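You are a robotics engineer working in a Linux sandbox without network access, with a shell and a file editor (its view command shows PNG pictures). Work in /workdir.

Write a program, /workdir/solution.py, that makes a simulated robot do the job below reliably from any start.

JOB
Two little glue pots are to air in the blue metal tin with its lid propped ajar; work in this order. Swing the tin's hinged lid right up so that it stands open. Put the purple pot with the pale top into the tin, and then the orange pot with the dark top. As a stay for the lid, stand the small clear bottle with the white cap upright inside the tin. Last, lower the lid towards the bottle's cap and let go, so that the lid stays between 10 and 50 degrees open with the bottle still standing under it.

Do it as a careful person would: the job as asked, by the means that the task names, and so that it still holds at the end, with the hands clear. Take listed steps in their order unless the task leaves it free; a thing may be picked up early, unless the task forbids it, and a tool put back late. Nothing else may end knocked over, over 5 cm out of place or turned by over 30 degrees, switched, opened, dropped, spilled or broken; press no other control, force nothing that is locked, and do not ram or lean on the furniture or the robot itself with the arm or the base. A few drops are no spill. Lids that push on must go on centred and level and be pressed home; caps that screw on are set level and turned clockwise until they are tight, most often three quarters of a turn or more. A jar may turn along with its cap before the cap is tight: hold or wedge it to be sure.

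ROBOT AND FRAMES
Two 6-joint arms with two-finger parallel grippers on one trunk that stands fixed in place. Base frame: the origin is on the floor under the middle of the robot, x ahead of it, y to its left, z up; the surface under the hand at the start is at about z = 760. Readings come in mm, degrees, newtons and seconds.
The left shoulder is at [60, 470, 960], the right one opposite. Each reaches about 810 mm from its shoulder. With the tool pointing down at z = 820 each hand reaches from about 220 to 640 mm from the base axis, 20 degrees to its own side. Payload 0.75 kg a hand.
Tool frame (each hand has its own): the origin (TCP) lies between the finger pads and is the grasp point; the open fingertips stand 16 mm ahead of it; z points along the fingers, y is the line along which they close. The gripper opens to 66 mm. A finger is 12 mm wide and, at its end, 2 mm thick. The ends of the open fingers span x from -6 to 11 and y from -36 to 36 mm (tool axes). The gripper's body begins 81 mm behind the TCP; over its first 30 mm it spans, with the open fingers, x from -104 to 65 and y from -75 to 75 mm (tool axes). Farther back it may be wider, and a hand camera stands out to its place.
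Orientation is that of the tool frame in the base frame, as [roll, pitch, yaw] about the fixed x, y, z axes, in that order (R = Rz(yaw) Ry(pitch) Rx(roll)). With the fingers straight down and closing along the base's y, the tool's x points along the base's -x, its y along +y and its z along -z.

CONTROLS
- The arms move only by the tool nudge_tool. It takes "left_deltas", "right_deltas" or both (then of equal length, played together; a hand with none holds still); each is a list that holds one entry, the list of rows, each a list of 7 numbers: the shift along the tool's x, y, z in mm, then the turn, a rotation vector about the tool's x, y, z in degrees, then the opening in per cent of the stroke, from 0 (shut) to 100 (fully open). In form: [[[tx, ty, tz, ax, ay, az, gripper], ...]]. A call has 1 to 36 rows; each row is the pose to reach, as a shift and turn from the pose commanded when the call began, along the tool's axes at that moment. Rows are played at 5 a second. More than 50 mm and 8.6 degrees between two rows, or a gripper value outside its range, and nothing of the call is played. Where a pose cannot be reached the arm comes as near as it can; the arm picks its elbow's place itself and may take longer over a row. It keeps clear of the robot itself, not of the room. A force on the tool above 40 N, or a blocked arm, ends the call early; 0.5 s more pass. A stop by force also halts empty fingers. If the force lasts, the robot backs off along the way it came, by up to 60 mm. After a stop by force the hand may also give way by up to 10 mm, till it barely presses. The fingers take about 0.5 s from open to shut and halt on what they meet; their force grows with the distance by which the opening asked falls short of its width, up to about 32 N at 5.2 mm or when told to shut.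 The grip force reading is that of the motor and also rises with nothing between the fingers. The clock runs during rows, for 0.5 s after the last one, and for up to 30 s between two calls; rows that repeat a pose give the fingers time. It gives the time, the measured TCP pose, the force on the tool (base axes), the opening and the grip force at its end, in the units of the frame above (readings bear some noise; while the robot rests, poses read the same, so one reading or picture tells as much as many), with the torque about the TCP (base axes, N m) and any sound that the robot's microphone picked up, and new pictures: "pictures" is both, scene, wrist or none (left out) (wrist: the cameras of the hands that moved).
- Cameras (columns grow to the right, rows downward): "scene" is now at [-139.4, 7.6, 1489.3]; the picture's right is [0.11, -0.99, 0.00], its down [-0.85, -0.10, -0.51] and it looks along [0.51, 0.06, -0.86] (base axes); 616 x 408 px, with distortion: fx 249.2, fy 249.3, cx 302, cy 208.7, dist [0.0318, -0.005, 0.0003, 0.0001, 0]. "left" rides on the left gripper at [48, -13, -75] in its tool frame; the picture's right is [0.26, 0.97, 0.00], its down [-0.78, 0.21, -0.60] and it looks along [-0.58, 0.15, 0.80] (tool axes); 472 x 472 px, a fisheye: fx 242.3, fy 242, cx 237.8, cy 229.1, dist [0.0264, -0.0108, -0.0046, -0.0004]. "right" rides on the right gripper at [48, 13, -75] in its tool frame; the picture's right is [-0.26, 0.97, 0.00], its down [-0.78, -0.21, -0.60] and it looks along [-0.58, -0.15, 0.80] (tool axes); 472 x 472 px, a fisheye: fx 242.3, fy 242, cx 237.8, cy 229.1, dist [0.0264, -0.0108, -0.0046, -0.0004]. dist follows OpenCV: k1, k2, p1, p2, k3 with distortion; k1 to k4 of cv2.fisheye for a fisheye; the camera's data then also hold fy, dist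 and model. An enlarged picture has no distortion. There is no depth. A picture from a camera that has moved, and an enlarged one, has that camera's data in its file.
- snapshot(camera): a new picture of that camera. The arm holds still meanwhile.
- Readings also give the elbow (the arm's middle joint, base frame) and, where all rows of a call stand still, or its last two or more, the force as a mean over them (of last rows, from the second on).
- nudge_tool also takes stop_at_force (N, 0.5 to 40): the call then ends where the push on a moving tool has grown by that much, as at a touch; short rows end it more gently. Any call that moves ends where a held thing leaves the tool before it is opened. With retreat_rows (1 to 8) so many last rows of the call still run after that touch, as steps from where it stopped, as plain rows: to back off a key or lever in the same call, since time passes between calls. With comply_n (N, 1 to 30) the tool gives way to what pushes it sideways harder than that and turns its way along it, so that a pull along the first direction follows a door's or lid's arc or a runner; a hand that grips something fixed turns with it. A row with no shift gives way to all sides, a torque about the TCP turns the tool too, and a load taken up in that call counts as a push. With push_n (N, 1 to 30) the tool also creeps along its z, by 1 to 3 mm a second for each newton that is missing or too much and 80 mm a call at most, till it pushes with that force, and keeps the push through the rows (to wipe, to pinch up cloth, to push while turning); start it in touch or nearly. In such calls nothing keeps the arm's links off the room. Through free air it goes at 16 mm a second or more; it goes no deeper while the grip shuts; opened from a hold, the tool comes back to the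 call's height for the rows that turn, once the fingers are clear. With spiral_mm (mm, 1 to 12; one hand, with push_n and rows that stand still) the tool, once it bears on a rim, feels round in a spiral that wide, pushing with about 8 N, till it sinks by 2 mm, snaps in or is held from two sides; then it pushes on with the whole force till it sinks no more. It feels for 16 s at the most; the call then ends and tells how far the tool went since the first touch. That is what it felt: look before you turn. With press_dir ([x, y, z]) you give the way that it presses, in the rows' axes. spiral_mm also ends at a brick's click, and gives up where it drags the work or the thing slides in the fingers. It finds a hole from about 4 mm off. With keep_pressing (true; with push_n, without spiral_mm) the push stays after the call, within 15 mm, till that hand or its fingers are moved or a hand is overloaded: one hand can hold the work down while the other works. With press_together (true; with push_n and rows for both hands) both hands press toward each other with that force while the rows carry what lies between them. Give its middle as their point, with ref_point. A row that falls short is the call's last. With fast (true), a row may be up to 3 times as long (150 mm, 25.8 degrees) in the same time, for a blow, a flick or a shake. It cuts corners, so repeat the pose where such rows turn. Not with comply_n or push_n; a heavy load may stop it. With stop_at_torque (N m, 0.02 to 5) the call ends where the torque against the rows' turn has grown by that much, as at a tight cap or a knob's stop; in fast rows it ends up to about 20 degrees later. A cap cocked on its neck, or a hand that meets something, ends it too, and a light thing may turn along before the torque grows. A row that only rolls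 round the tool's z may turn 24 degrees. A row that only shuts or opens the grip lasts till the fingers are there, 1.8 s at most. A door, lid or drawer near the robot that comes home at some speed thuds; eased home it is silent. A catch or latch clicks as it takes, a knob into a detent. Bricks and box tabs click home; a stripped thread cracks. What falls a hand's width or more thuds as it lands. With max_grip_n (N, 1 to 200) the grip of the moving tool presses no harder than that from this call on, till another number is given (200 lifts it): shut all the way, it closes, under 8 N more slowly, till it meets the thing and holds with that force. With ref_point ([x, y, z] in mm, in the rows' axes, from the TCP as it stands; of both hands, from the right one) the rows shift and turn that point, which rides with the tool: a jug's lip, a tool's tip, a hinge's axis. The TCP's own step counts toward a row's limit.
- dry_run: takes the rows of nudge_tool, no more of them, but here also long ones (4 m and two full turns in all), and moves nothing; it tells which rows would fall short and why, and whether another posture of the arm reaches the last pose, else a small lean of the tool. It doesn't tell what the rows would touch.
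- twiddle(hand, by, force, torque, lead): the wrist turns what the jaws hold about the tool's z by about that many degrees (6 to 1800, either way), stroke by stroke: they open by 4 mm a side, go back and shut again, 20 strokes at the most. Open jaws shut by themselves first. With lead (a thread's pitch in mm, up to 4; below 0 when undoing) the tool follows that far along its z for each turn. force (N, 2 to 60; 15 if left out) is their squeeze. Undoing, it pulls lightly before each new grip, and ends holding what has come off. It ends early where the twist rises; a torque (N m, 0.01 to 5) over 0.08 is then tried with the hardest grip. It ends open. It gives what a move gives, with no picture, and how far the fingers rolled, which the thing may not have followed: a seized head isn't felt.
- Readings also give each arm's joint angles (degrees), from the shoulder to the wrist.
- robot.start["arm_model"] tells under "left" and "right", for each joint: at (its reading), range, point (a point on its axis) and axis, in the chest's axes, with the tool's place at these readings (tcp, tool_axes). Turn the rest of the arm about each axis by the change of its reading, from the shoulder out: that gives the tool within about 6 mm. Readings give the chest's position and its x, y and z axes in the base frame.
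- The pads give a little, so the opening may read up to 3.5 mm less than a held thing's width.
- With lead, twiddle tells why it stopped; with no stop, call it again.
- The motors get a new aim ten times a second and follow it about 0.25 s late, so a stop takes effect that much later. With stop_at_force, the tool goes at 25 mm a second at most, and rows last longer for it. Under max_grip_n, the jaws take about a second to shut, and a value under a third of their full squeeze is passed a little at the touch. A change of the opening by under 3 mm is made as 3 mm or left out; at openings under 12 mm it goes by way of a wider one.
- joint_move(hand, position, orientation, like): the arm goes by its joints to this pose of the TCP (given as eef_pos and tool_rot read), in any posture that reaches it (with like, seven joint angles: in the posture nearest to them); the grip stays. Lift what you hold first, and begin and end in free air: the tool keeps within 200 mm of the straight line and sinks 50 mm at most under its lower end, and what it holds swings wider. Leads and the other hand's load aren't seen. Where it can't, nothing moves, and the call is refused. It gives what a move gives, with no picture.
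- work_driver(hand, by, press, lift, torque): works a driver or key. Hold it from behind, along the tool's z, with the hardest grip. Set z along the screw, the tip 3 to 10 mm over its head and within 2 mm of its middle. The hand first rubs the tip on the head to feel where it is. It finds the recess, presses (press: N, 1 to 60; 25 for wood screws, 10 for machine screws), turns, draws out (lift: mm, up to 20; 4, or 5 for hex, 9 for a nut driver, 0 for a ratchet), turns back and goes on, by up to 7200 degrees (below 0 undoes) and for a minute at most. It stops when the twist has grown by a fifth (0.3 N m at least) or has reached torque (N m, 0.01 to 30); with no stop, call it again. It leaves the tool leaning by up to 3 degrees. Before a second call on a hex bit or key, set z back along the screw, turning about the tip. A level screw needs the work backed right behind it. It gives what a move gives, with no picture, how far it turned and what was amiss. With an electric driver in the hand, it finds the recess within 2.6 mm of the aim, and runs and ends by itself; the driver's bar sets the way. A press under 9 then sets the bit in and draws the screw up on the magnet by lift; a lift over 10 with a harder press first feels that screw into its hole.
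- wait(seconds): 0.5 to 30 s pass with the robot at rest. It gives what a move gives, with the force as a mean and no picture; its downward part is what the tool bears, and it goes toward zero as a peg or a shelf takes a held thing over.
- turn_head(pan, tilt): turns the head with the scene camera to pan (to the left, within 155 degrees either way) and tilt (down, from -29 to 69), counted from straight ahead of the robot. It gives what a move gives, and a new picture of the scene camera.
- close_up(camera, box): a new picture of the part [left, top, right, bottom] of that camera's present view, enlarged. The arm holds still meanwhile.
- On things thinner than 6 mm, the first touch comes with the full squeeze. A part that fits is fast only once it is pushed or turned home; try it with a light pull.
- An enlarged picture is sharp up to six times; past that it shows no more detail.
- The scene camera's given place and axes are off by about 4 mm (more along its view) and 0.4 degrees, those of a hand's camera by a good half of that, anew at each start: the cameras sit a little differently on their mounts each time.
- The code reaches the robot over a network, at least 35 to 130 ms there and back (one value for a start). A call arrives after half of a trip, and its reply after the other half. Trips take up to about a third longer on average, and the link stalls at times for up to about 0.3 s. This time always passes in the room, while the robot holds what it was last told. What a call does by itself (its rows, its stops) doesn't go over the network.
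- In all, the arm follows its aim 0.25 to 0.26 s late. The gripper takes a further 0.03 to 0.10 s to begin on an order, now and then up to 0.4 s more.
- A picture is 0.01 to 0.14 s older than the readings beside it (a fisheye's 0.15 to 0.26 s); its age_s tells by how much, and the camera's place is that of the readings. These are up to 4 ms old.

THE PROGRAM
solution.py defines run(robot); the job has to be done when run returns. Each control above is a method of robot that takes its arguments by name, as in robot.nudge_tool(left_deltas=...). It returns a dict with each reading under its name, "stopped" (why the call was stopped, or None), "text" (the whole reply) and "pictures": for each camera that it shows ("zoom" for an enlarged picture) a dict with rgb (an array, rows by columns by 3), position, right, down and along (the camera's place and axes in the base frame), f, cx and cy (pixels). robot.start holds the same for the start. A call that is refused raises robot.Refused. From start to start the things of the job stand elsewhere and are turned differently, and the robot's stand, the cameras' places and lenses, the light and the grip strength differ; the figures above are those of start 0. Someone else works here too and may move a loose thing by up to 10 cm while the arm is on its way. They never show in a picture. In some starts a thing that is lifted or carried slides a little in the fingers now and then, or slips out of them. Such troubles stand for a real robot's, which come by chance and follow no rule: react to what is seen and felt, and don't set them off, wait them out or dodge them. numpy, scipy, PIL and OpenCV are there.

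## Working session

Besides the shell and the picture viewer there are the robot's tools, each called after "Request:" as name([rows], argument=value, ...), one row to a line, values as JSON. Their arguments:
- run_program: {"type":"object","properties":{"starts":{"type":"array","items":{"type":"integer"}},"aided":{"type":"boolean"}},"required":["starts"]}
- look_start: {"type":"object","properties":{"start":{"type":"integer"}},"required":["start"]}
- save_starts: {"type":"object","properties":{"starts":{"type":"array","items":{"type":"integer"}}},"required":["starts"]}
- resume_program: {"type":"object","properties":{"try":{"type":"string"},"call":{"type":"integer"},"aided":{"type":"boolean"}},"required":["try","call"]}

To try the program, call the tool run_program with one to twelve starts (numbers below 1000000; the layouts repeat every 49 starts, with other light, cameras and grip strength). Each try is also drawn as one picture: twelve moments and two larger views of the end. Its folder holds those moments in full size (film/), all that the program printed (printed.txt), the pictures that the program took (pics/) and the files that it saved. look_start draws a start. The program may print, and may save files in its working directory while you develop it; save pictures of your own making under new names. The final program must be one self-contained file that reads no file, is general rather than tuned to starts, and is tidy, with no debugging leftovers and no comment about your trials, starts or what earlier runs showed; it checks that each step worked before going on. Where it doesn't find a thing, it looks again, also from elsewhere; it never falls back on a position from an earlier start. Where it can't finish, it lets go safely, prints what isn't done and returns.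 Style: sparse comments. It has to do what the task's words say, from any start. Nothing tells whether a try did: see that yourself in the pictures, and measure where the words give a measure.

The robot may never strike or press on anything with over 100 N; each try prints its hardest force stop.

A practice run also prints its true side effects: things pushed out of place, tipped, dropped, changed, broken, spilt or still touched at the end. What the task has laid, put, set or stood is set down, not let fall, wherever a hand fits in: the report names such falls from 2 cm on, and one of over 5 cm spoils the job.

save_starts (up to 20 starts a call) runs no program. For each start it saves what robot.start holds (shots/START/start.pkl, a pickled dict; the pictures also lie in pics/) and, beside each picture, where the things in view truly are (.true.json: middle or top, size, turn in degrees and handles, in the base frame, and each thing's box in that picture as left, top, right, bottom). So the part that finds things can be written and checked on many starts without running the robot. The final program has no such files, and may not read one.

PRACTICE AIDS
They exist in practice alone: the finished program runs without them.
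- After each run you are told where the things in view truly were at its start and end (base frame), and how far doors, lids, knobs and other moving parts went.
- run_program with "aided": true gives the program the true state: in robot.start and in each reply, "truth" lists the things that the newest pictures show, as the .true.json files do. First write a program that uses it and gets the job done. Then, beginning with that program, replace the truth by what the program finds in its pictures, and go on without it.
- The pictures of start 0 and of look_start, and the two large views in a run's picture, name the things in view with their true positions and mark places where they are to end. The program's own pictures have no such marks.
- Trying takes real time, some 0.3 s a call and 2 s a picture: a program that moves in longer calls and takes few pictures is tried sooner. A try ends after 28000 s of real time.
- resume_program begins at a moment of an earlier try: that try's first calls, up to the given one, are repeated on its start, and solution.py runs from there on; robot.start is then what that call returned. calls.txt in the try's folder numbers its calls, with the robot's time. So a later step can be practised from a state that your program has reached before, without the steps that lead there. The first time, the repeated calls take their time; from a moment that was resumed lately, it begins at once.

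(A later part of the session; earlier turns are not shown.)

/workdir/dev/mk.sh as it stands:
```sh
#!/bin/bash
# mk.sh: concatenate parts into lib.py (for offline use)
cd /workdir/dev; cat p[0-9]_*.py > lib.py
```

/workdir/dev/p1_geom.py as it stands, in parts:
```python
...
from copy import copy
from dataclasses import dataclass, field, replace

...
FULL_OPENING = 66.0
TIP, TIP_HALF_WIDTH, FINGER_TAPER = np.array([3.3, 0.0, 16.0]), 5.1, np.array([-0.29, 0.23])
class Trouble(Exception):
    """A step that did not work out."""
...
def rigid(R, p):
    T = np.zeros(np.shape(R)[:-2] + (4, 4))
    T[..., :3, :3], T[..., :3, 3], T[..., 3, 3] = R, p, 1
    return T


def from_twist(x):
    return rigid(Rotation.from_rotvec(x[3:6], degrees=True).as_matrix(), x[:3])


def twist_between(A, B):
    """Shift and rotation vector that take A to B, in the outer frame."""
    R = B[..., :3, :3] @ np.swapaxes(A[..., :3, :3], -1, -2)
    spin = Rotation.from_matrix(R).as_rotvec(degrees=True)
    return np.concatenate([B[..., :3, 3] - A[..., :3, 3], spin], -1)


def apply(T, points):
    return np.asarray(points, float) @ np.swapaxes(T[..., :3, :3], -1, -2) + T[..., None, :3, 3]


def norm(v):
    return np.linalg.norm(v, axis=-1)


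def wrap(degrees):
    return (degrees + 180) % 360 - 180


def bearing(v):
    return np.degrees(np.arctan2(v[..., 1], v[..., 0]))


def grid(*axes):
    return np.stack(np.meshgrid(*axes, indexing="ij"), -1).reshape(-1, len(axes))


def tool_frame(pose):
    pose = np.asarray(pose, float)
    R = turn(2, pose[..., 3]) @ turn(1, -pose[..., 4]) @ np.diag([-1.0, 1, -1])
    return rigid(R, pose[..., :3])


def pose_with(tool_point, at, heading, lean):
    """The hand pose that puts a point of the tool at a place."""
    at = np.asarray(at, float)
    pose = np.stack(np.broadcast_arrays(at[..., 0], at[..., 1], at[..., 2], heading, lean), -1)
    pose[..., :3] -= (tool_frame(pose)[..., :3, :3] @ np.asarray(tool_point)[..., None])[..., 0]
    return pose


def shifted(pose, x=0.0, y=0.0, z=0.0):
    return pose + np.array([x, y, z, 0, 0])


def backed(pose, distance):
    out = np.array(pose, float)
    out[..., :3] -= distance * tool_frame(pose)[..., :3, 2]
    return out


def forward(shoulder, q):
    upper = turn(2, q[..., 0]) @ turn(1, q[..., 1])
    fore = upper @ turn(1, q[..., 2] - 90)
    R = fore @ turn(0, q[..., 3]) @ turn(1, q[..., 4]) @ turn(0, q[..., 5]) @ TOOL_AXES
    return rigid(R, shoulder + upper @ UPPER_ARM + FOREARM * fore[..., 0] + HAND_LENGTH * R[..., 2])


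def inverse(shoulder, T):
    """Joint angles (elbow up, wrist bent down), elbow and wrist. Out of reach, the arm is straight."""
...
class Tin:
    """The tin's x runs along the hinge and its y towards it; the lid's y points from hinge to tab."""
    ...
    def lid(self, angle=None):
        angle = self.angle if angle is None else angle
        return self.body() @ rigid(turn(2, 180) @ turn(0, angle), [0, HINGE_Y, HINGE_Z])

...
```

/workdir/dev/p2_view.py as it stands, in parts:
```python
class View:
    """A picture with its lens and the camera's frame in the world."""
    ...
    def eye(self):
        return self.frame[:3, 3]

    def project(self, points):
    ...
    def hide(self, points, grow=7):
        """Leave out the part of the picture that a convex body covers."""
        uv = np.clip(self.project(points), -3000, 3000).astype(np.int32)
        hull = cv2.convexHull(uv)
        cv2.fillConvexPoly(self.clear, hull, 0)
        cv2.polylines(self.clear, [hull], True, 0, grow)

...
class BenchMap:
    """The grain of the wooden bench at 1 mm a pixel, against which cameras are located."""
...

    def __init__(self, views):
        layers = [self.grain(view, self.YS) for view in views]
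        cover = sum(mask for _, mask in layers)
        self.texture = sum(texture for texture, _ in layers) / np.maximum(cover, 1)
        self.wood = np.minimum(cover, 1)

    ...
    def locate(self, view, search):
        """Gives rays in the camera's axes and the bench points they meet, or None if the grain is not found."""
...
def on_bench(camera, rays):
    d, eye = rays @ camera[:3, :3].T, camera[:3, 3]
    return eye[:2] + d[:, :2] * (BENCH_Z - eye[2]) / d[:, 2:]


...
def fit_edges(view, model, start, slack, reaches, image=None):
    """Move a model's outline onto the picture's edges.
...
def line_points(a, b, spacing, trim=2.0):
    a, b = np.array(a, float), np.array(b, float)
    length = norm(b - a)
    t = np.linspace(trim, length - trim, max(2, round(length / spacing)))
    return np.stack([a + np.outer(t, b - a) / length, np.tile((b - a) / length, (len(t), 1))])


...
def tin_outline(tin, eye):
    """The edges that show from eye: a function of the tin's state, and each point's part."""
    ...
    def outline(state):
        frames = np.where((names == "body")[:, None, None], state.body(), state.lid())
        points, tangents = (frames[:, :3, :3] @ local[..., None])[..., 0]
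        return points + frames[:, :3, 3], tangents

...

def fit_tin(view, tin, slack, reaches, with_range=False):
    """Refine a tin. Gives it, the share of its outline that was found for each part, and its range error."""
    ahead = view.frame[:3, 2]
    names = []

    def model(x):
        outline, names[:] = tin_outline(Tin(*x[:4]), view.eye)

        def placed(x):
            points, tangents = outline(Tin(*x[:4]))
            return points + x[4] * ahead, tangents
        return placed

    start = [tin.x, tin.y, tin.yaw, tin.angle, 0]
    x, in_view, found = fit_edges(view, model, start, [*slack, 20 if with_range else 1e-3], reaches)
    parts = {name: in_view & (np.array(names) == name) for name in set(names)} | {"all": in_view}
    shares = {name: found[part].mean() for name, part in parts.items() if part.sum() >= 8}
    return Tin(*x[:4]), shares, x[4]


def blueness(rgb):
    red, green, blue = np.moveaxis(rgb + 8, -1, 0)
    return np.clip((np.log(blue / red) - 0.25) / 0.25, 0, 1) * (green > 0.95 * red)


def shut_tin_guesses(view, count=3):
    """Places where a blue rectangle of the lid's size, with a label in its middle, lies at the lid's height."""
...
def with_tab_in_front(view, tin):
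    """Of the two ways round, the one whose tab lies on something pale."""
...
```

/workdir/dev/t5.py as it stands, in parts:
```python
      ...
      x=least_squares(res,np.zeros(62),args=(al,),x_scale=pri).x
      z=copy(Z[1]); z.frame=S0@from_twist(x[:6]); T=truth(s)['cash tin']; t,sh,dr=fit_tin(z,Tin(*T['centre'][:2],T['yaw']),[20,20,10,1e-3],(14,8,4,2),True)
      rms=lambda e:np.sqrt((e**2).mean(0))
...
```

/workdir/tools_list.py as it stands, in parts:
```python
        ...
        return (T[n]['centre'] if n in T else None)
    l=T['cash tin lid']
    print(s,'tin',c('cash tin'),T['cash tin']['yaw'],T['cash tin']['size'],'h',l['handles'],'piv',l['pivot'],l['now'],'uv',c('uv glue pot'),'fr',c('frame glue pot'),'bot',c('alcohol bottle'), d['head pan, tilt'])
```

```bash
cd /workdir/dev
cat > p3_robot.py <<'E'
class Head:
    """The scene camera."""
    SLACK = np.array([5, 5, 8, 0.5, 0.5, 0.5])

    def __init__(self, robot):
        self.robot = robot
        self.error = np.zeros(6)
        self.picture = robot.start["pictures"]["scene"]

    def view(self, picture):
        view = View(picture)
        view.frame = view.frame @ from_twist(self.error)
        return view

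    def turn(self, pan, tilt):
        self.picture = self.robot.turn_head(pan=pan, tilt=tilt)["pictures"]["scene"]

    def whole(self):
        return self.view(self.robot.snapshot(camera="scene")["pictures"]["scene"])

    def zoom_picture(self, points):
        view = self.view(self.picture)
        uv = view.project(points)
        size = np.array(view.clear.shape[::-1])
        half = np.minimum(max((np.ptp(uv, axis=0) / size).max(), 1 / 6), 1) * size / 2
        middle = np.clip((uv.min(0) + uv.max(0)) / 2, half, size - half)
        box = [int(v) for v in np.r_[middle - half, middle + half]]
        return self.robot.close_up(camera="scene", box=box)["pictures"]["zoom"]

    def zoom(self, points):
        return self.view(self.zoom_picture(points))


def finger_corners(opening, sign):
    """Corners of a convex body round one finger, in the tool's frame."""
    corners = []
    for back, wider in ((0, 0), (60, 10), (75, 0)):
        xs = TIP[0] + TIP_HALF_WIDTH * np.array([-1, 1]) + FINGER_TAPER * back + [0, wider]
        corners.append(grid(xs, sign * (opening / 2 + np.array([0, 2 + min(0.4 * back, 24)])), [TIP[2] - back]))
    return np.concatenate(corners)


def fingertip_outline():
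    low, high = TIP[0] - TIP_HALF_WIDTH, TIP[0] + TIP_HALF_WIDTH
    lines = []
    for sign in (-1, 1):
        a, b = (np.array([x, sign * (FULL_OPENING / 2 + 0.4), TIP[2]]) for x in (low, high))
        lines += [line_points(a, b, 1, 1.5),
                  line_points(a, a + 30 * np.array([FINGER_TAPER[0], sign * 0.06, -1]), 2, 1.5),
                  line_points(b, b + 25 * np.array([FINGER_TAPER[1], sign * 0.36, -1]), 2, 1.5)]
    return np.concatenate(lines, 1)


class Hand:
    """One arm, moved by true poses: allows for its joints' offsets, friction and sag."""
    FRICTION = np.array([0.08, 0.85, 0.38, 0.12, 0.2, 0.2])
    SLACK = np.array([1.5, 0.7, 0.7, 3, 3, 3, 2, 2, 2, 0.25, 0.25, 0.25])

    def __init__(self, robot, side):
        self.robot, self.side = robot, side
        self.reading = robot.start
        self.shoulder = np.round(np.add(robot.start["chest position"], robot.start["arm_model"][side]["point"][1]))
        self.mount = np.linalg.inv(self.read_frame()) @ View(robot.start["pictures"][side]).frame
        self.error = np.zeros(12)
        self.sightings = []
        self.grip = 100.0
        self.pose = None
        self.rest_command()

    def rest_command(self, frame=None):
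        self.command = self.read_frame() if frame is None else frame
        self.play = np.zeros(6)
        self.bias = np.zeros(6)

    def read_frame(self):
        R = Rotation.from_euler("xyz", self.reading[self.side + "_tool_rot"], degrees=True).as_matrix()
        return rigid(R, self.reading[self.side + "_eef_pos"])

    @property
    def joints(self):
        return inverse(self.shoulder, self.read_frame())[0]

    @property
    def opening(self):
        return self.reading[self.side + "_grip_width"]

    def frame(self, joints=None, error=None):
        """Where the tool truly is."""
        joints = self.joints if joints is None else joints
        error = self.error if error is None else error
        return forward(self.shoulder + error[6:9], joints + error[:6])

    def camera(self, joints=None, error=None):
        error = self.error if error is None else error
        twist = from_twist(np.r_[0, 0, 0, error[9:]])
        twist[:3, 3] = TIP - twist[:3, :3] @ TIP
        return self.frame(joints, error) @ twist @ self.mount

    def posture(self, poses):
        """Joint readings, elbow and wrist for true poses."""
        joints, elbow, wrist = inverse(self.shoulder + self.error[6:9], tool_frame(poses))
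        return joints - self.error[:6], elbow, wrist

    def miss(self):
        return self.pose[:3] - self.frame()[:3, 3]

    def jump(self, pose):
        """Go to a pose in free air by the joints, which also makes the commanded pose known."""
        frame = forward(self.shoulder, self.posture(pose)[0])
        angles = Rotation.from_matrix(frame[:3, :3]).as_euler("xyz", degrees=True)
        self.reading = self.robot.joint_move(hand=self.side, position=frame[:3, 3].tolist(), orientation=angles.tolist())
        self.rest_command(frame)
        self.pose = np.array(pose, float)

    def play_rows(self, frames, **options):
        steps = np.linalg.inv(self.command) @ frames
        rows = np.c_[twist_between(np.eye(4), steps), np.full(len(steps), self.grip)]
        self.reading = self.robot.nudge_tool(**{self.side + "_deltas": [rows.tolist()]}, **options)
        self.command = frames[-1]
        if self.reading["stopped"]:
            self.rest_command()
            raise Trouble(f"the {self.side} hand was stopped: {self.reading['stopped']}")

    def step(self, poses):
        """One call through closely spaced poses, each joint led by its friction."""
        last, aims = self.joints, []
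        for wanted in self.posture(np.array(poses))[0]:
            self.play = np.clip(self.play + (wanted - last) / 0.06, -1, 1)
            aims.append(wanted + self.FRICTION * self.play - self.bias)
            last = wanted
        self.pose = np.array(poses[-1], float)
        self.play_rows(forward(self.shoulder, np.array(aims + aims[-1:])))
        self.bias = np.clip(self.bias + self.joints - last, -3, 3)

    def follow(self, poses, rows=18):
        for part in np.array_split(poses, -(-len(poses) // rows)):
            self.step(part)

    def go(self, pose, speed=20.0):
        self.follow(between(self.shoulder, self.pose, pose, speed))

    def settle(self, tolerance=1.0, tries=6):
        for _ in range(tries):
            if norm(self.miss()) < tolerance:
                break
            self.step([self.pose])

    def set_grip(self, opening, force=None):
        self.grip = float(np.clip(100 * opening / FULL_OPENING, 0, 100))
        options = {} if force is None else {"max_grip_n": force}
        self.play_rows(np.array([self.command] * 5), **options)

    def picture(self):
        return self.robot.snapshot(camera=self.side)["pictures"][self.side]

    def view(self, picture):
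        view = View(picture, self.camera())
        for sign in (-1, 1):
            view.hide(apply(self.frame(), finger_corners(self.opening, sign)))
        return view

    def find_fingertips(self, pictures):
        """Fix the camera's place on the hand from where the open fingers show."""
        view = View(pictures[0], self.mount)
        image = np.mean([4 * np.log(View(picture).rgb.max(2) + 10) for picture in pictures], 0)
        points, tangents = fingertip_outline()
        shift, _, found = fit_edges(view, lambda _: lambda x: (points - x, tangents), np.zeros(3), 10, (8, 4, 2, 1), image)
        if found.mean() > 0.7:
            self.mount = rigid(view.frame[:3, :3], view.eye + shift)
        return found.mean() > 0.7

    def sight(self, picture, bench):
        """Keep what a picture shows of the bench's grain, and refit the arm's errors."""
        seen = bench.locate(self.view(picture), 16 if len(self.sightings) > 2 else 40)
        if seen is None:
            return False
        rays, points = seen
        tool, here = self.frame(), on_bench(self.camera(), rays)
        wobbles = np.diag([0.5, 0.5, 0.5, 0.15, 0.15, 0.1])
        J = np.transpose([(on_bench(tool @ from_twist(w) @ np.linalg.inv(tool) @ self.camera(), rays) - here).ravel()
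                          for w in wobbles])
        whiten = np.linalg.inv(np.linalg.cholesky(J @ J.T + 0.4**2 * np.eye(len(J))))
        self.sightings.append((self.joints, rays, apply(np.linalg.inv(bench.camera), points), whiten))
        self.error = least_squares(self.misfit, self.error, args=(bench.camera,), x_scale=self.SLACK).x
        return True

    def misfit(self, error, scene_camera):
        parts = [whiten @ (on_bench(self.camera(joints, error), rays) - on_bench(scene_camera, scene_rays)).ravel()
                 for joints, rays, scene_rays, whiten in self.sightings]
        return np.concatenate([*parts, error / self.SLACK])

    def look(self, bench):
        picture = self.picture()
        self.sight(picture, bench)
        return self.view(picture)


def between(shoulder, a, b, spacing):
    """Evenly spaced poses after a, up to b, turning the way that does not wind the wrist up."""
    a, b = np.array(a, float), np.array(b, float)
    for pose in (a, b):
        outward = bearing(pose[:3] - shoulder)
        pose[3] = outward + wrap(pose[3] - outward)
    count = max(norm(b[:3] - a[:3]) / spacing, norm(b[3:] - a[3:]) / min(spacing / 3, 6), 1)
    return np.linspace(a, b, int(np.ceil(count)) + 1)[1:]


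def calibrate_scene(head, hands, bench):
    """Fit the scene camera's own error together with those of the arms."""
    given = bench.camera @ np.linalg.inv(from_twist(head.error))

    def misfit(x):
        camera = given @ from_twist(x[:6])
        return np.concatenate([x[:6] / head.SLACK] + [h.misfit(e, camera) for h, e in zip(hands, x[6:].reshape(-1, 12))])

    x = np.concatenate([head.error] + [hand.error for hand in hands])
    x = least_squares(misfit, x, x_scale=np.concatenate([head.SLACK] + [hand.SLACK for hand in hands])).x
    head.error = x[:6]
    for hand, error in zip(hands, x[6:].reshape(-1, 12)):
        hand.error = error


E
python3 - <<'E'
s=open('p2_view.py').read()
s=s.replace('''    def __init__(self, views):
        layers''','''    def __init__(self, views):
        self.camera = views[0].frame
        layers''')
a=s.index('def fit_tin'); b=s.index('def blueness')
s=s[:a]+'''def fit_tin(view, tin, slack, reaches):
    """Refine a tin. Gives it and, for each part in view, the share of its outline that was found."""
    names = []

    def model(x):
        outline, names[:] = tin_outline(Tin(*x), view.eye)
        return lambda x: outline(Tin(*x))

    x, in_view, found = fit_edges(view, model, astuple(tin), np.array(slack), reaches)
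    parts = {str(name): in_view & (np.array(names) == name) for name in set(names)} | {"all": in_view}
    return Tin(*x.tolist()), {name: float(found[part].mean()) for name, part in parts.items() if part.sum() >= 8}


'''+s[b:]
open('p2_view.py','w').write(s)
s=open('p1_geom.py').read()
s=s.replace("from dataclasses import dataclass, field, replace","from dataclasses import astuple, dataclass, replace")
open('p1_geom.py','w').write(s)
E
cat > devwrap.py <<'E'


import pickle as _pickle, traceback as _tb
np.set_printoptions(precision=1, suppress=True, linewidth=200)
_real_run = run
class _Rec:
    def __init__(s, robot):
        s._r = robot; s.start = robot.start; s.Refused = robot.Refused; s.log = []
    def __getattr__(s, name):
        f = getattr(s._r, name)
        def call(**k):
            r = f(**k); s.log.append((name, k, r))
            extra = [l for l in r.get('text', '').split('\n') if not l.startswith(('left_', 'right_', 'time_s', 'chest', 'head ')) and 'times;' not in l and l.strip()]
            if extra: print('  #', len(s.log), name, extra)
            return r
        return call
def run(robot):
    rec = _Rec(robot)
    try:
        _real_run(rec)
    except Exception:
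        _tb.print_exc()
    _pickle.dump((robot.start, rec.log), open('log.pkl', 'wb'))
E
cat > e4.py <<'E'
def setup(robot):
    head=Head(robot); hands=[Hand(robot,s) for s in('right','left')]
    park={h.side:np.array([300,np.sign(h.shoulder[1])*500,1100,0,0.]) for h in hands}
    for h in hands: h.jump(park[h.side])
    head.turn(0,55)
    tiles=[head.zoom_picture(grid([215,505],[y-170,y+170],[760])) for y in(-440,-145,145,440)]
    bench=BenchMap([head.view(t) for t in tiles])
    for h in hands:
        s=np.sign(h.shoulder[1]); pics=[]
        for x,y,z,hd,ln in[(310,280,960,0,0),(340,200,940,70,15),(320,120,950,-80,10),(330,60,1020,-30,35),(350,170,940,120,-15),(300,250,930,-120,-10)]:
            p=np.array([x,s*y,z,0,ln],float); p[3]=bearing(p[:3]-h.shoulder)-s*hd
            h.go(p,25); m=h.miss(); pics.append(h.picture()); ok=h.sight(pics[-1],bench)
            print(h.side,m,ok,h.error)
        print('tips',h.find_fingertips(pics),h.mount[:3,3])
        h.go(park[h.side],25)
    calibrate_scene(head,hands,bench); print(head.error,hands[0].error,hands[1].error)
    bench=BenchMap([head.view(t) for t in tiles])
    g=shut_tin_guesses(head.whole())[0]
    z=head.zoom(grid([g.x-170,g.x+170],[g.y-170,g.y+170],[760,835]))
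    tin,sh=fit_tin(z,with_tab_in_front(z,g),[20,20,10,1e-3],(14,8,4,2)); print(tin,sh)
    return head,hands,bench,tin,park
def tr(robot):
    for n,k,r in robot.log[::-1]:
        if r.get('truth'):
            T={t['name']:t for t in r['truth']}
            if 'cash tin lid' in T: return T['cash tin lid']['now'],T.get('cash tin',{}).get('centre'),T.get('cash tin',{}).get('yaw')
def run(robot):
    head,hands,bench,tin,park=setup(robot)
    h=hands[0]
    def grip(tin,th):
        return pose_with(TIP-[0,0,5],apply(tin.lid(th),[[0,180,1]])[0],tin.yaw+90,20+40*th/105)
    def pinch(tin):
        h.go(backed(grip(tin,tin.angle),45)); h.settle(2)
        v=h.look(bench); t,sh=fit_tin(v,tin,[5,5,2,1e-3 if tin.angle==0 else 3],(5,3,1.5)); print('wrist',t,sh)
        h.go(backed(grip(t,t.angle),4),8); print('miss',h.miss())
        h.go(grip(t,t.angle),4); print('miss',h.miss())
        for i in range(5):
            if norm(h.miss())<.7: break
            h.step([h.pose]); print('  miss',h.miss())
        h.picture(); h.set_grip(0,15); print('w',h.opening,h.reading['right_gripper_force']); h.picture()
        return t
    def swing(tin,a,b):
        for part in np.array_split(np.linspace(a,b,int(abs(b-a)/2.5)+1)[1:],max(1,int(abs(b-a)/12))):
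            h.step([grip(tin,t) for t in part]); h.picture()
            print(round(part[-1]),'miss',h.miss(),'bias',h.bias,'w',h.opening,'F',h.reading['right_force'],tr(robot))
    h.go(shifted(backed(grip(tin,0),45),z=80))
    tin=pinch(tin)
    swing(tin,0,8)
    h.set_grip(66); h.picture(); print('released',tr(robot))
    h.go(backed(h.pose,45))
    tin=pinch(tin)
    swing(tin,0,104)
    h.set_grip(66); h.picture(); print('released',tr(robot))
    h.go(backed(h.pose,45)); h.picture()
    h.go(np.array([380,-110,1000,45,10.])); h.look(bench)
    h.go(park['right'])
    z=head.zoom(grid([tin.x-170,tin.x+170],[tin.y-170,tin.y+170],[760,1010]))
    print(fit_tin(z,replace(tin,angle=104),[20,20,10,5],(10,6,3,2)),tr(robot))
E
./mk.sh; cat lib.py e4.py devwrap.py > ../solution.py
```

```text
(no output)
```

Request:
run_program(starts=[3], aided=true)

```text
start 3: the program ran to its end; ended at 9 s after 10 calls; force stops 0; side effects: none; picture: runs/009_start3/film.png
truly, at the start (base frame, mm): cash tin lid middle [427.0, -89.0, 832.0], turned to -0.0 degrees (shut 0.0, open 105.0); uv glue pot middle [395.0, -422.0, 769.0], turned 71.0 degrees; cash tin middle [428.0, -89.0, 795.0], turned -96.0 degrees; frame glue pot middle [391.0, -257.0, 769.0], turned 43.0 degrees; alcohol bottle middle [392.0, 73.0, 808.0], turned 73.0 degrees; uv curing lamp plug middle [565.0, 470.0, 802.0], turned 90.0 degrees; opening pick middle [402.0, 600.0, 760.0], turned 90.0 degrees; wireless charging pad plug middle [565.0, 320.0, 802.0], turned 90.0 degrees; nylon spudger middle [330.0, 600.0, 762.0], turned 90.0 degrees; ultrasonic bath plug middle [565.0, 660.0, 802.0], turned 90.0 degrees; opening pick middle [402.0, 660.0, 760.0], turned 90.0 degrees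; uv curing lamp cord middle [637.0, 434.0, 778.0]; lid middle [392.0, 73.0, 852.0], turned 73.0 degrees; ultrasonic bath cord middle [649.0, 621.0, 777.0]
truly, at the end (base frame, mm): cash tin lid middle [427.0, -89.0, 832.0], turned to -0.0 degrees (shut 0.0, open 105.0); uv glue pot middle [395.0, -422.0, 769.0], turned 71.0 degrees; cash tin middle [428.0, -89.0, 795.0], turned -96.0 degrees; frame glue pot middle [391.0, -257.0, 769.0], turned 43.0 degrees; alcohol bottle middle [392.0, 73.0, 808.0], turned 73.0 degrees; nylon spudger middle [330.0, 600.0, 762.0], turned 90.0 degrees; steel screw dish middle [550.0, -450.0, 767.0], turned 90.0 degrees; opening pick middle [402.0, 600.0, 760.0], turned 90.0 degrees; lid middle [392.0, 73.0, 852.0], turned 73.0 degrees; opening pick middle [402.0, 660.0, 760.0], turned 90.0 degrees; uv curing lamp plug middle [565.0, 470.0, 802.0], turned 90.0 degrees; ultrasonic bath plug middle [565.0, 660.0, 802.0], turned 90.0 degrees; wireless charging pad plug middle [565.0, 320.0, 802.0], turned 90.0 degrees; parts box lid middle [693.0, -349.0, 793.0], turned to -0.0 degrees (shut 0.0, open 150.0); white phone display middle [708.0, -303.0, 796.0], turned 90.0 degrees; parts box middle [695.0, -349.0, 772.0], turned 91.0 degrees
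truly, parts that move: cash tin lid turns from 0 (shut) to 105 (open) degrees: -0 at the start, -0 to -0 on the way, -0 at the end; parts box lid turns from 0 (shut) to 150 (open) degrees: -0 at the start, -0 to -0 on the way, -0 at the end
  # 8 nudge_tool ["right joints allow a turn about the tool's z of: [170.0, -170.0]"]
  # 9 snapshot ['taken']
right [ 1.9 -0.6  6.4] True [-1.4 -1.4  0.8  3.  -1.4  2.2 -2.5 -2.2 -0.1 -0.  -0.2  0. ]
Traceback (most recent call last):
  File "solution.py", line 754, in run
    _real_run(rec)
    ~~~~~~~~~^^^^^
  File "solution.py", line 704, in run
    head,hands,bench,tin,park=setup(robot)
                              ~~~~~^^^^^^^
  File "solution.py", line 688, in setup
    h.go(p,25); m=h.miss(); pics.append(h.picture()); ok=h.sight(pics[-1],bench)
    ~~~~^^^^^^
  File "solution.py", line 594, in go
    self.follow(between(self.shoulder, self.pose, pose, speed))
    ~~~~~~~~~~~^^^^^^^^^^^^^^^^^^^^^^^^^^^^^^^^^^^^^^^^^^^^^^^^
  File "solution.py", line 591, in follow
    self.step(part)
    ~~~~~~~~~^^^^^^
  File "solution.py", line 586, in step
    self.play_rows(forward(self.shoulder, np.array(aims + aims[-1:])))
    ~~~~~~~~~~~~~~^^^^^^^^^^^^^^^^^^^^^^^^^^^^^^^^^^^^^^^^^^^^^^^^^^^^
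  File "solution.py", line 572, in play_rows
    self.reading = self.robot.nudge_tool(**{self.side + "_deltas": [rows.tolist()]}, **options)
                   ~~~~~~~~~~~~~~~~~~~~~^^^^^^^^^^^^^^^^^^^^^^^^^^^^^^^^^^^^^^^^^^^^^^^^^^^^^^^
  File "solution.py", line 746, in call
    r = f(**k); s.log.append((name, k, r))
Refused: row 1 steps farther than a row can; nothing moved
```

```bash
cd /workdir; ls; ls dev; cat dev/p1_geom.py
```

```text
dev
mont.py
pics
runs
shots
solution.py
start0
tools_list.py
a1.py
a2.py
a3.py
a4.py
a5.py
a6.py
base0.py
devwrap.py
e1.py
e2.py
e3.py
e4.py
kin0.py
lib.py
mk.sh
p1_geom.py
p2_view.py
p3_robot.py
reg0.py
t1.py
t2.py
t3.py
t4.py
t5.py
"""Air two glue pots in a tin whose lid is propped ajar on a bottle.

Millimetres, degrees and newtons throughout. The world frame is the base frame as the
scene camera sees it; each hand finds its true pose in it from the grain of the bench.
A hand pose is (x, y, z, heading, lean): the jaws close level, across the heading, and
the fingers lean from the vertical towards the heading.
"""
from copy import copy
from dataclasses import astuple, dataclass, replace

import cv2
import numpy as np
from scipy.optimize import least_squares
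from scipy.spatial.transform import Rotation

BENCH_Z = 760.0

TIN_HALF = np.array([120.0, 85.0])
TIN_FLOOR_Z, TIN_RIM_Z = BENCH_Z + 2, BENCH_Z + 70
HINGE_Y, HINGE_Z = 87.0, BENCH_Z + 71
LID_BOX = np.array([[-120.0, 2, 0], [120, 172, 2]])
TAB_BOX = np.array([[-25.0, 172, -0.5], [25, 185, 2.5]])
LABEL_BOX = np.array([[-30.0, 76, 2], [30, 98, 2]])
TIN_BOX = np.array([[*-TIN_HALF, BENCH_Z], [*TIN_HALF, TIN_RIM_Z]])
LID_OPEN = 105.0

UPPER_ARM, FOREARM, HAND_LENGTH = np.array([59.55, 0.0, 300.0]), 300.0, 199.7
TOOL_AXES = np.array([[0.0, 0, 1], [0, 1, 0], [-1, 0, 0]])
FULL_OPENING = 66.0
TIP, TIP_HALF_WIDTH, FINGER_TAPER = np.array([3.3, 0.0, 16.0]), 5.1, np.array([-0.29, 0.23])


class Trouble(Exception):
    """A step that did not work out."""


def turn(axis, degrees):
    """Rotation matrices about the x (0), y (1) or z (2) axis."""
    a = np.radians(degrees)
    i, j = (axis + 1) % 3, (axis + 2) % 3
    R = np.zeros(np.shape(a) + (3, 3))
    R[..., axis, axis] = 1
    R[..., i, i] = R[..., j, j] = np.cos(a)
    R[..., j, i], R[..., i, j] = np.sin(a), -np.sin(a)
    return R


def rigid(R, p):
    T = np.zeros(np.shape(R)[:-2] + (4, 4))
    T[..., :3, :3], T[..., :3, 3], T[..., 3, 3] = R, p, 1
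    return T


def from_twist(x):
    return rigid(Rotation.from_rotvec(x[3:6], degrees=True).as_matrix(), x[:3])


def twist_between(A, B):
    """Shift and rotation vector that take A to B, in the outer frame."""
    R = B[..., :3, :3] @ np.swapaxes(A[..., :3, :3], -1, -2)
    spin = Rotation.from_matrix(R).as_rotvec(degrees=True)
    return np.concatenate([B[..., :3, 3] - A[..., :3, 3], spin], -1)


def apply(T, points):
    return np.asarray(points, float) @ np.swapaxes(T[..., :3, :3], -1, -2) + T[..., None, :3, 3]


def norm(v):
    return np.linalg.norm(v, axis=-1)


def wrap(degrees):
    return (degrees + 180) % 360 - 180


def bearing(v):
    return np.degrees(np.arctan2(v[..., 1], v[..., 0]))


def grid(*axes):
    return np.stack(np.meshgrid(*axes, indexing="ij"), -1).reshape(-1, len(axes))


def tool_frame(pose):
    pose = np.asarray(pose, float)
    R = turn(2, pose[..., 3]) @ turn(1, -pose[..., 4]) @ np.diag([-1.0, 1, -1])
    return rigid(R, pose[..., :3])


def pose_with(tool_point, at, heading, lean):
    """The hand pose that puts a point of the tool at a place."""
    at = np.asarray(at, float)
    pose = np.stack(np.broadcast_arrays(at[..., 0], at[..., 1], at[..., 2], heading, lean), -1)
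    pose[..., :3] -= (tool_frame(pose)[..., :3, :3] @ np.asarray(tool_point)[..., None])[..., 0]
    return pose


def shifted(pose, x=0.0, y=0.0, z=0.0):
    return pose + np.array([x, y, z, 0, 0])


def backed(pose, distance):
    out = np.array(pose, float)
    out[..., :3] -= distance * tool_frame(pose)[..., :3, 2]
    return out


def forward(shoulder, q):
    upper = turn(2, q[..., 0]) @ turn(1, q[..., 1])
    fore = upper @ turn(1, q[..., 2] - 90)
    R = fore @ turn(0, q[..., 3]) @ turn(1, q[..., 4]) @ turn(0, q[..., 5]) @ TOOL_AXES
    return rigid(R, shoulder + upper @ UPPER_ARM + FOREARM * fore[..., 0] + HAND_LENGTH * R[..., 2])


def inverse(shoulder, T):
    """Joint angles (elbow up, wrist bent down), elbow and wrist. Out of reach, the arm is straight."""
    wrist = T[..., :3, 3] - HAND_LENGTH * T[..., :3, 2]
    w = wrist - shoulder
    out, span, upper = norm(w[..., :2]), norm(w), norm(UPPER_ARM)
    rise = np.arctan2(w[..., 2], out)
    rise = rise + np.arccos(np.clip((upper**2 + span**2 - FOREARM**2) / (2 * upper * span), -1, 1))
    dip = np.degrees(np.arctan2(upper * np.sin(rise) - w[..., 2], out - upper * np.cos(rise)))
    q0 = bearing(w)
    q1 = np.degrees(np.arctan2(UPPER_ARM[2], UPPER_ARM[0]) - rise)
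    M = turn(1, -dip) @ turn(2, -q0) @ T[..., :3, :3] @ TOOL_AXES.T
    q3 = np.degrees(np.arctan2(M[..., 1, 0], -M[..., 2, 0]))
    q4 = np.degrees(np.arccos(np.clip(M[..., 0, 0], -1, 1)))
    q5 = np.degrees(np.arctan2(M[..., 0, 1], M[..., 0, 2]))
    elbow = shoulder + turn(2, q0) @ turn(1, q1) @ UPPER_ARM
    return np.stack([q0, q1, dip - q1 + 90, q3, q4, q5], -1), elbow, wrist


@dataclass
class Tin:
    """The tin's x runs along the hinge and its y towards it; the lid's y points from hinge to tab."""
    x: float
    y: float
    yaw: float
    angle: float = 0.0

    def body(self):
        return rigid(turn(2, self.yaw), [self.x, self.y, 0])

    def lid(self, angle=None):
        angle = self.angle if angle is None else angle
        return self.body() @ rigid(turn(2, 180) @ turn(0, angle), [0, HINGE_Y, HINGE_Z])

    def local(self, xy):
        return (np.asarray(xy) - [self.x, self.y]) @ turn(2, self.yaw)[:2, :2]

    def outside_by(self, xy):
        return (np.abs(self.local(xy)) - TIN_HALF).max(-1)
```

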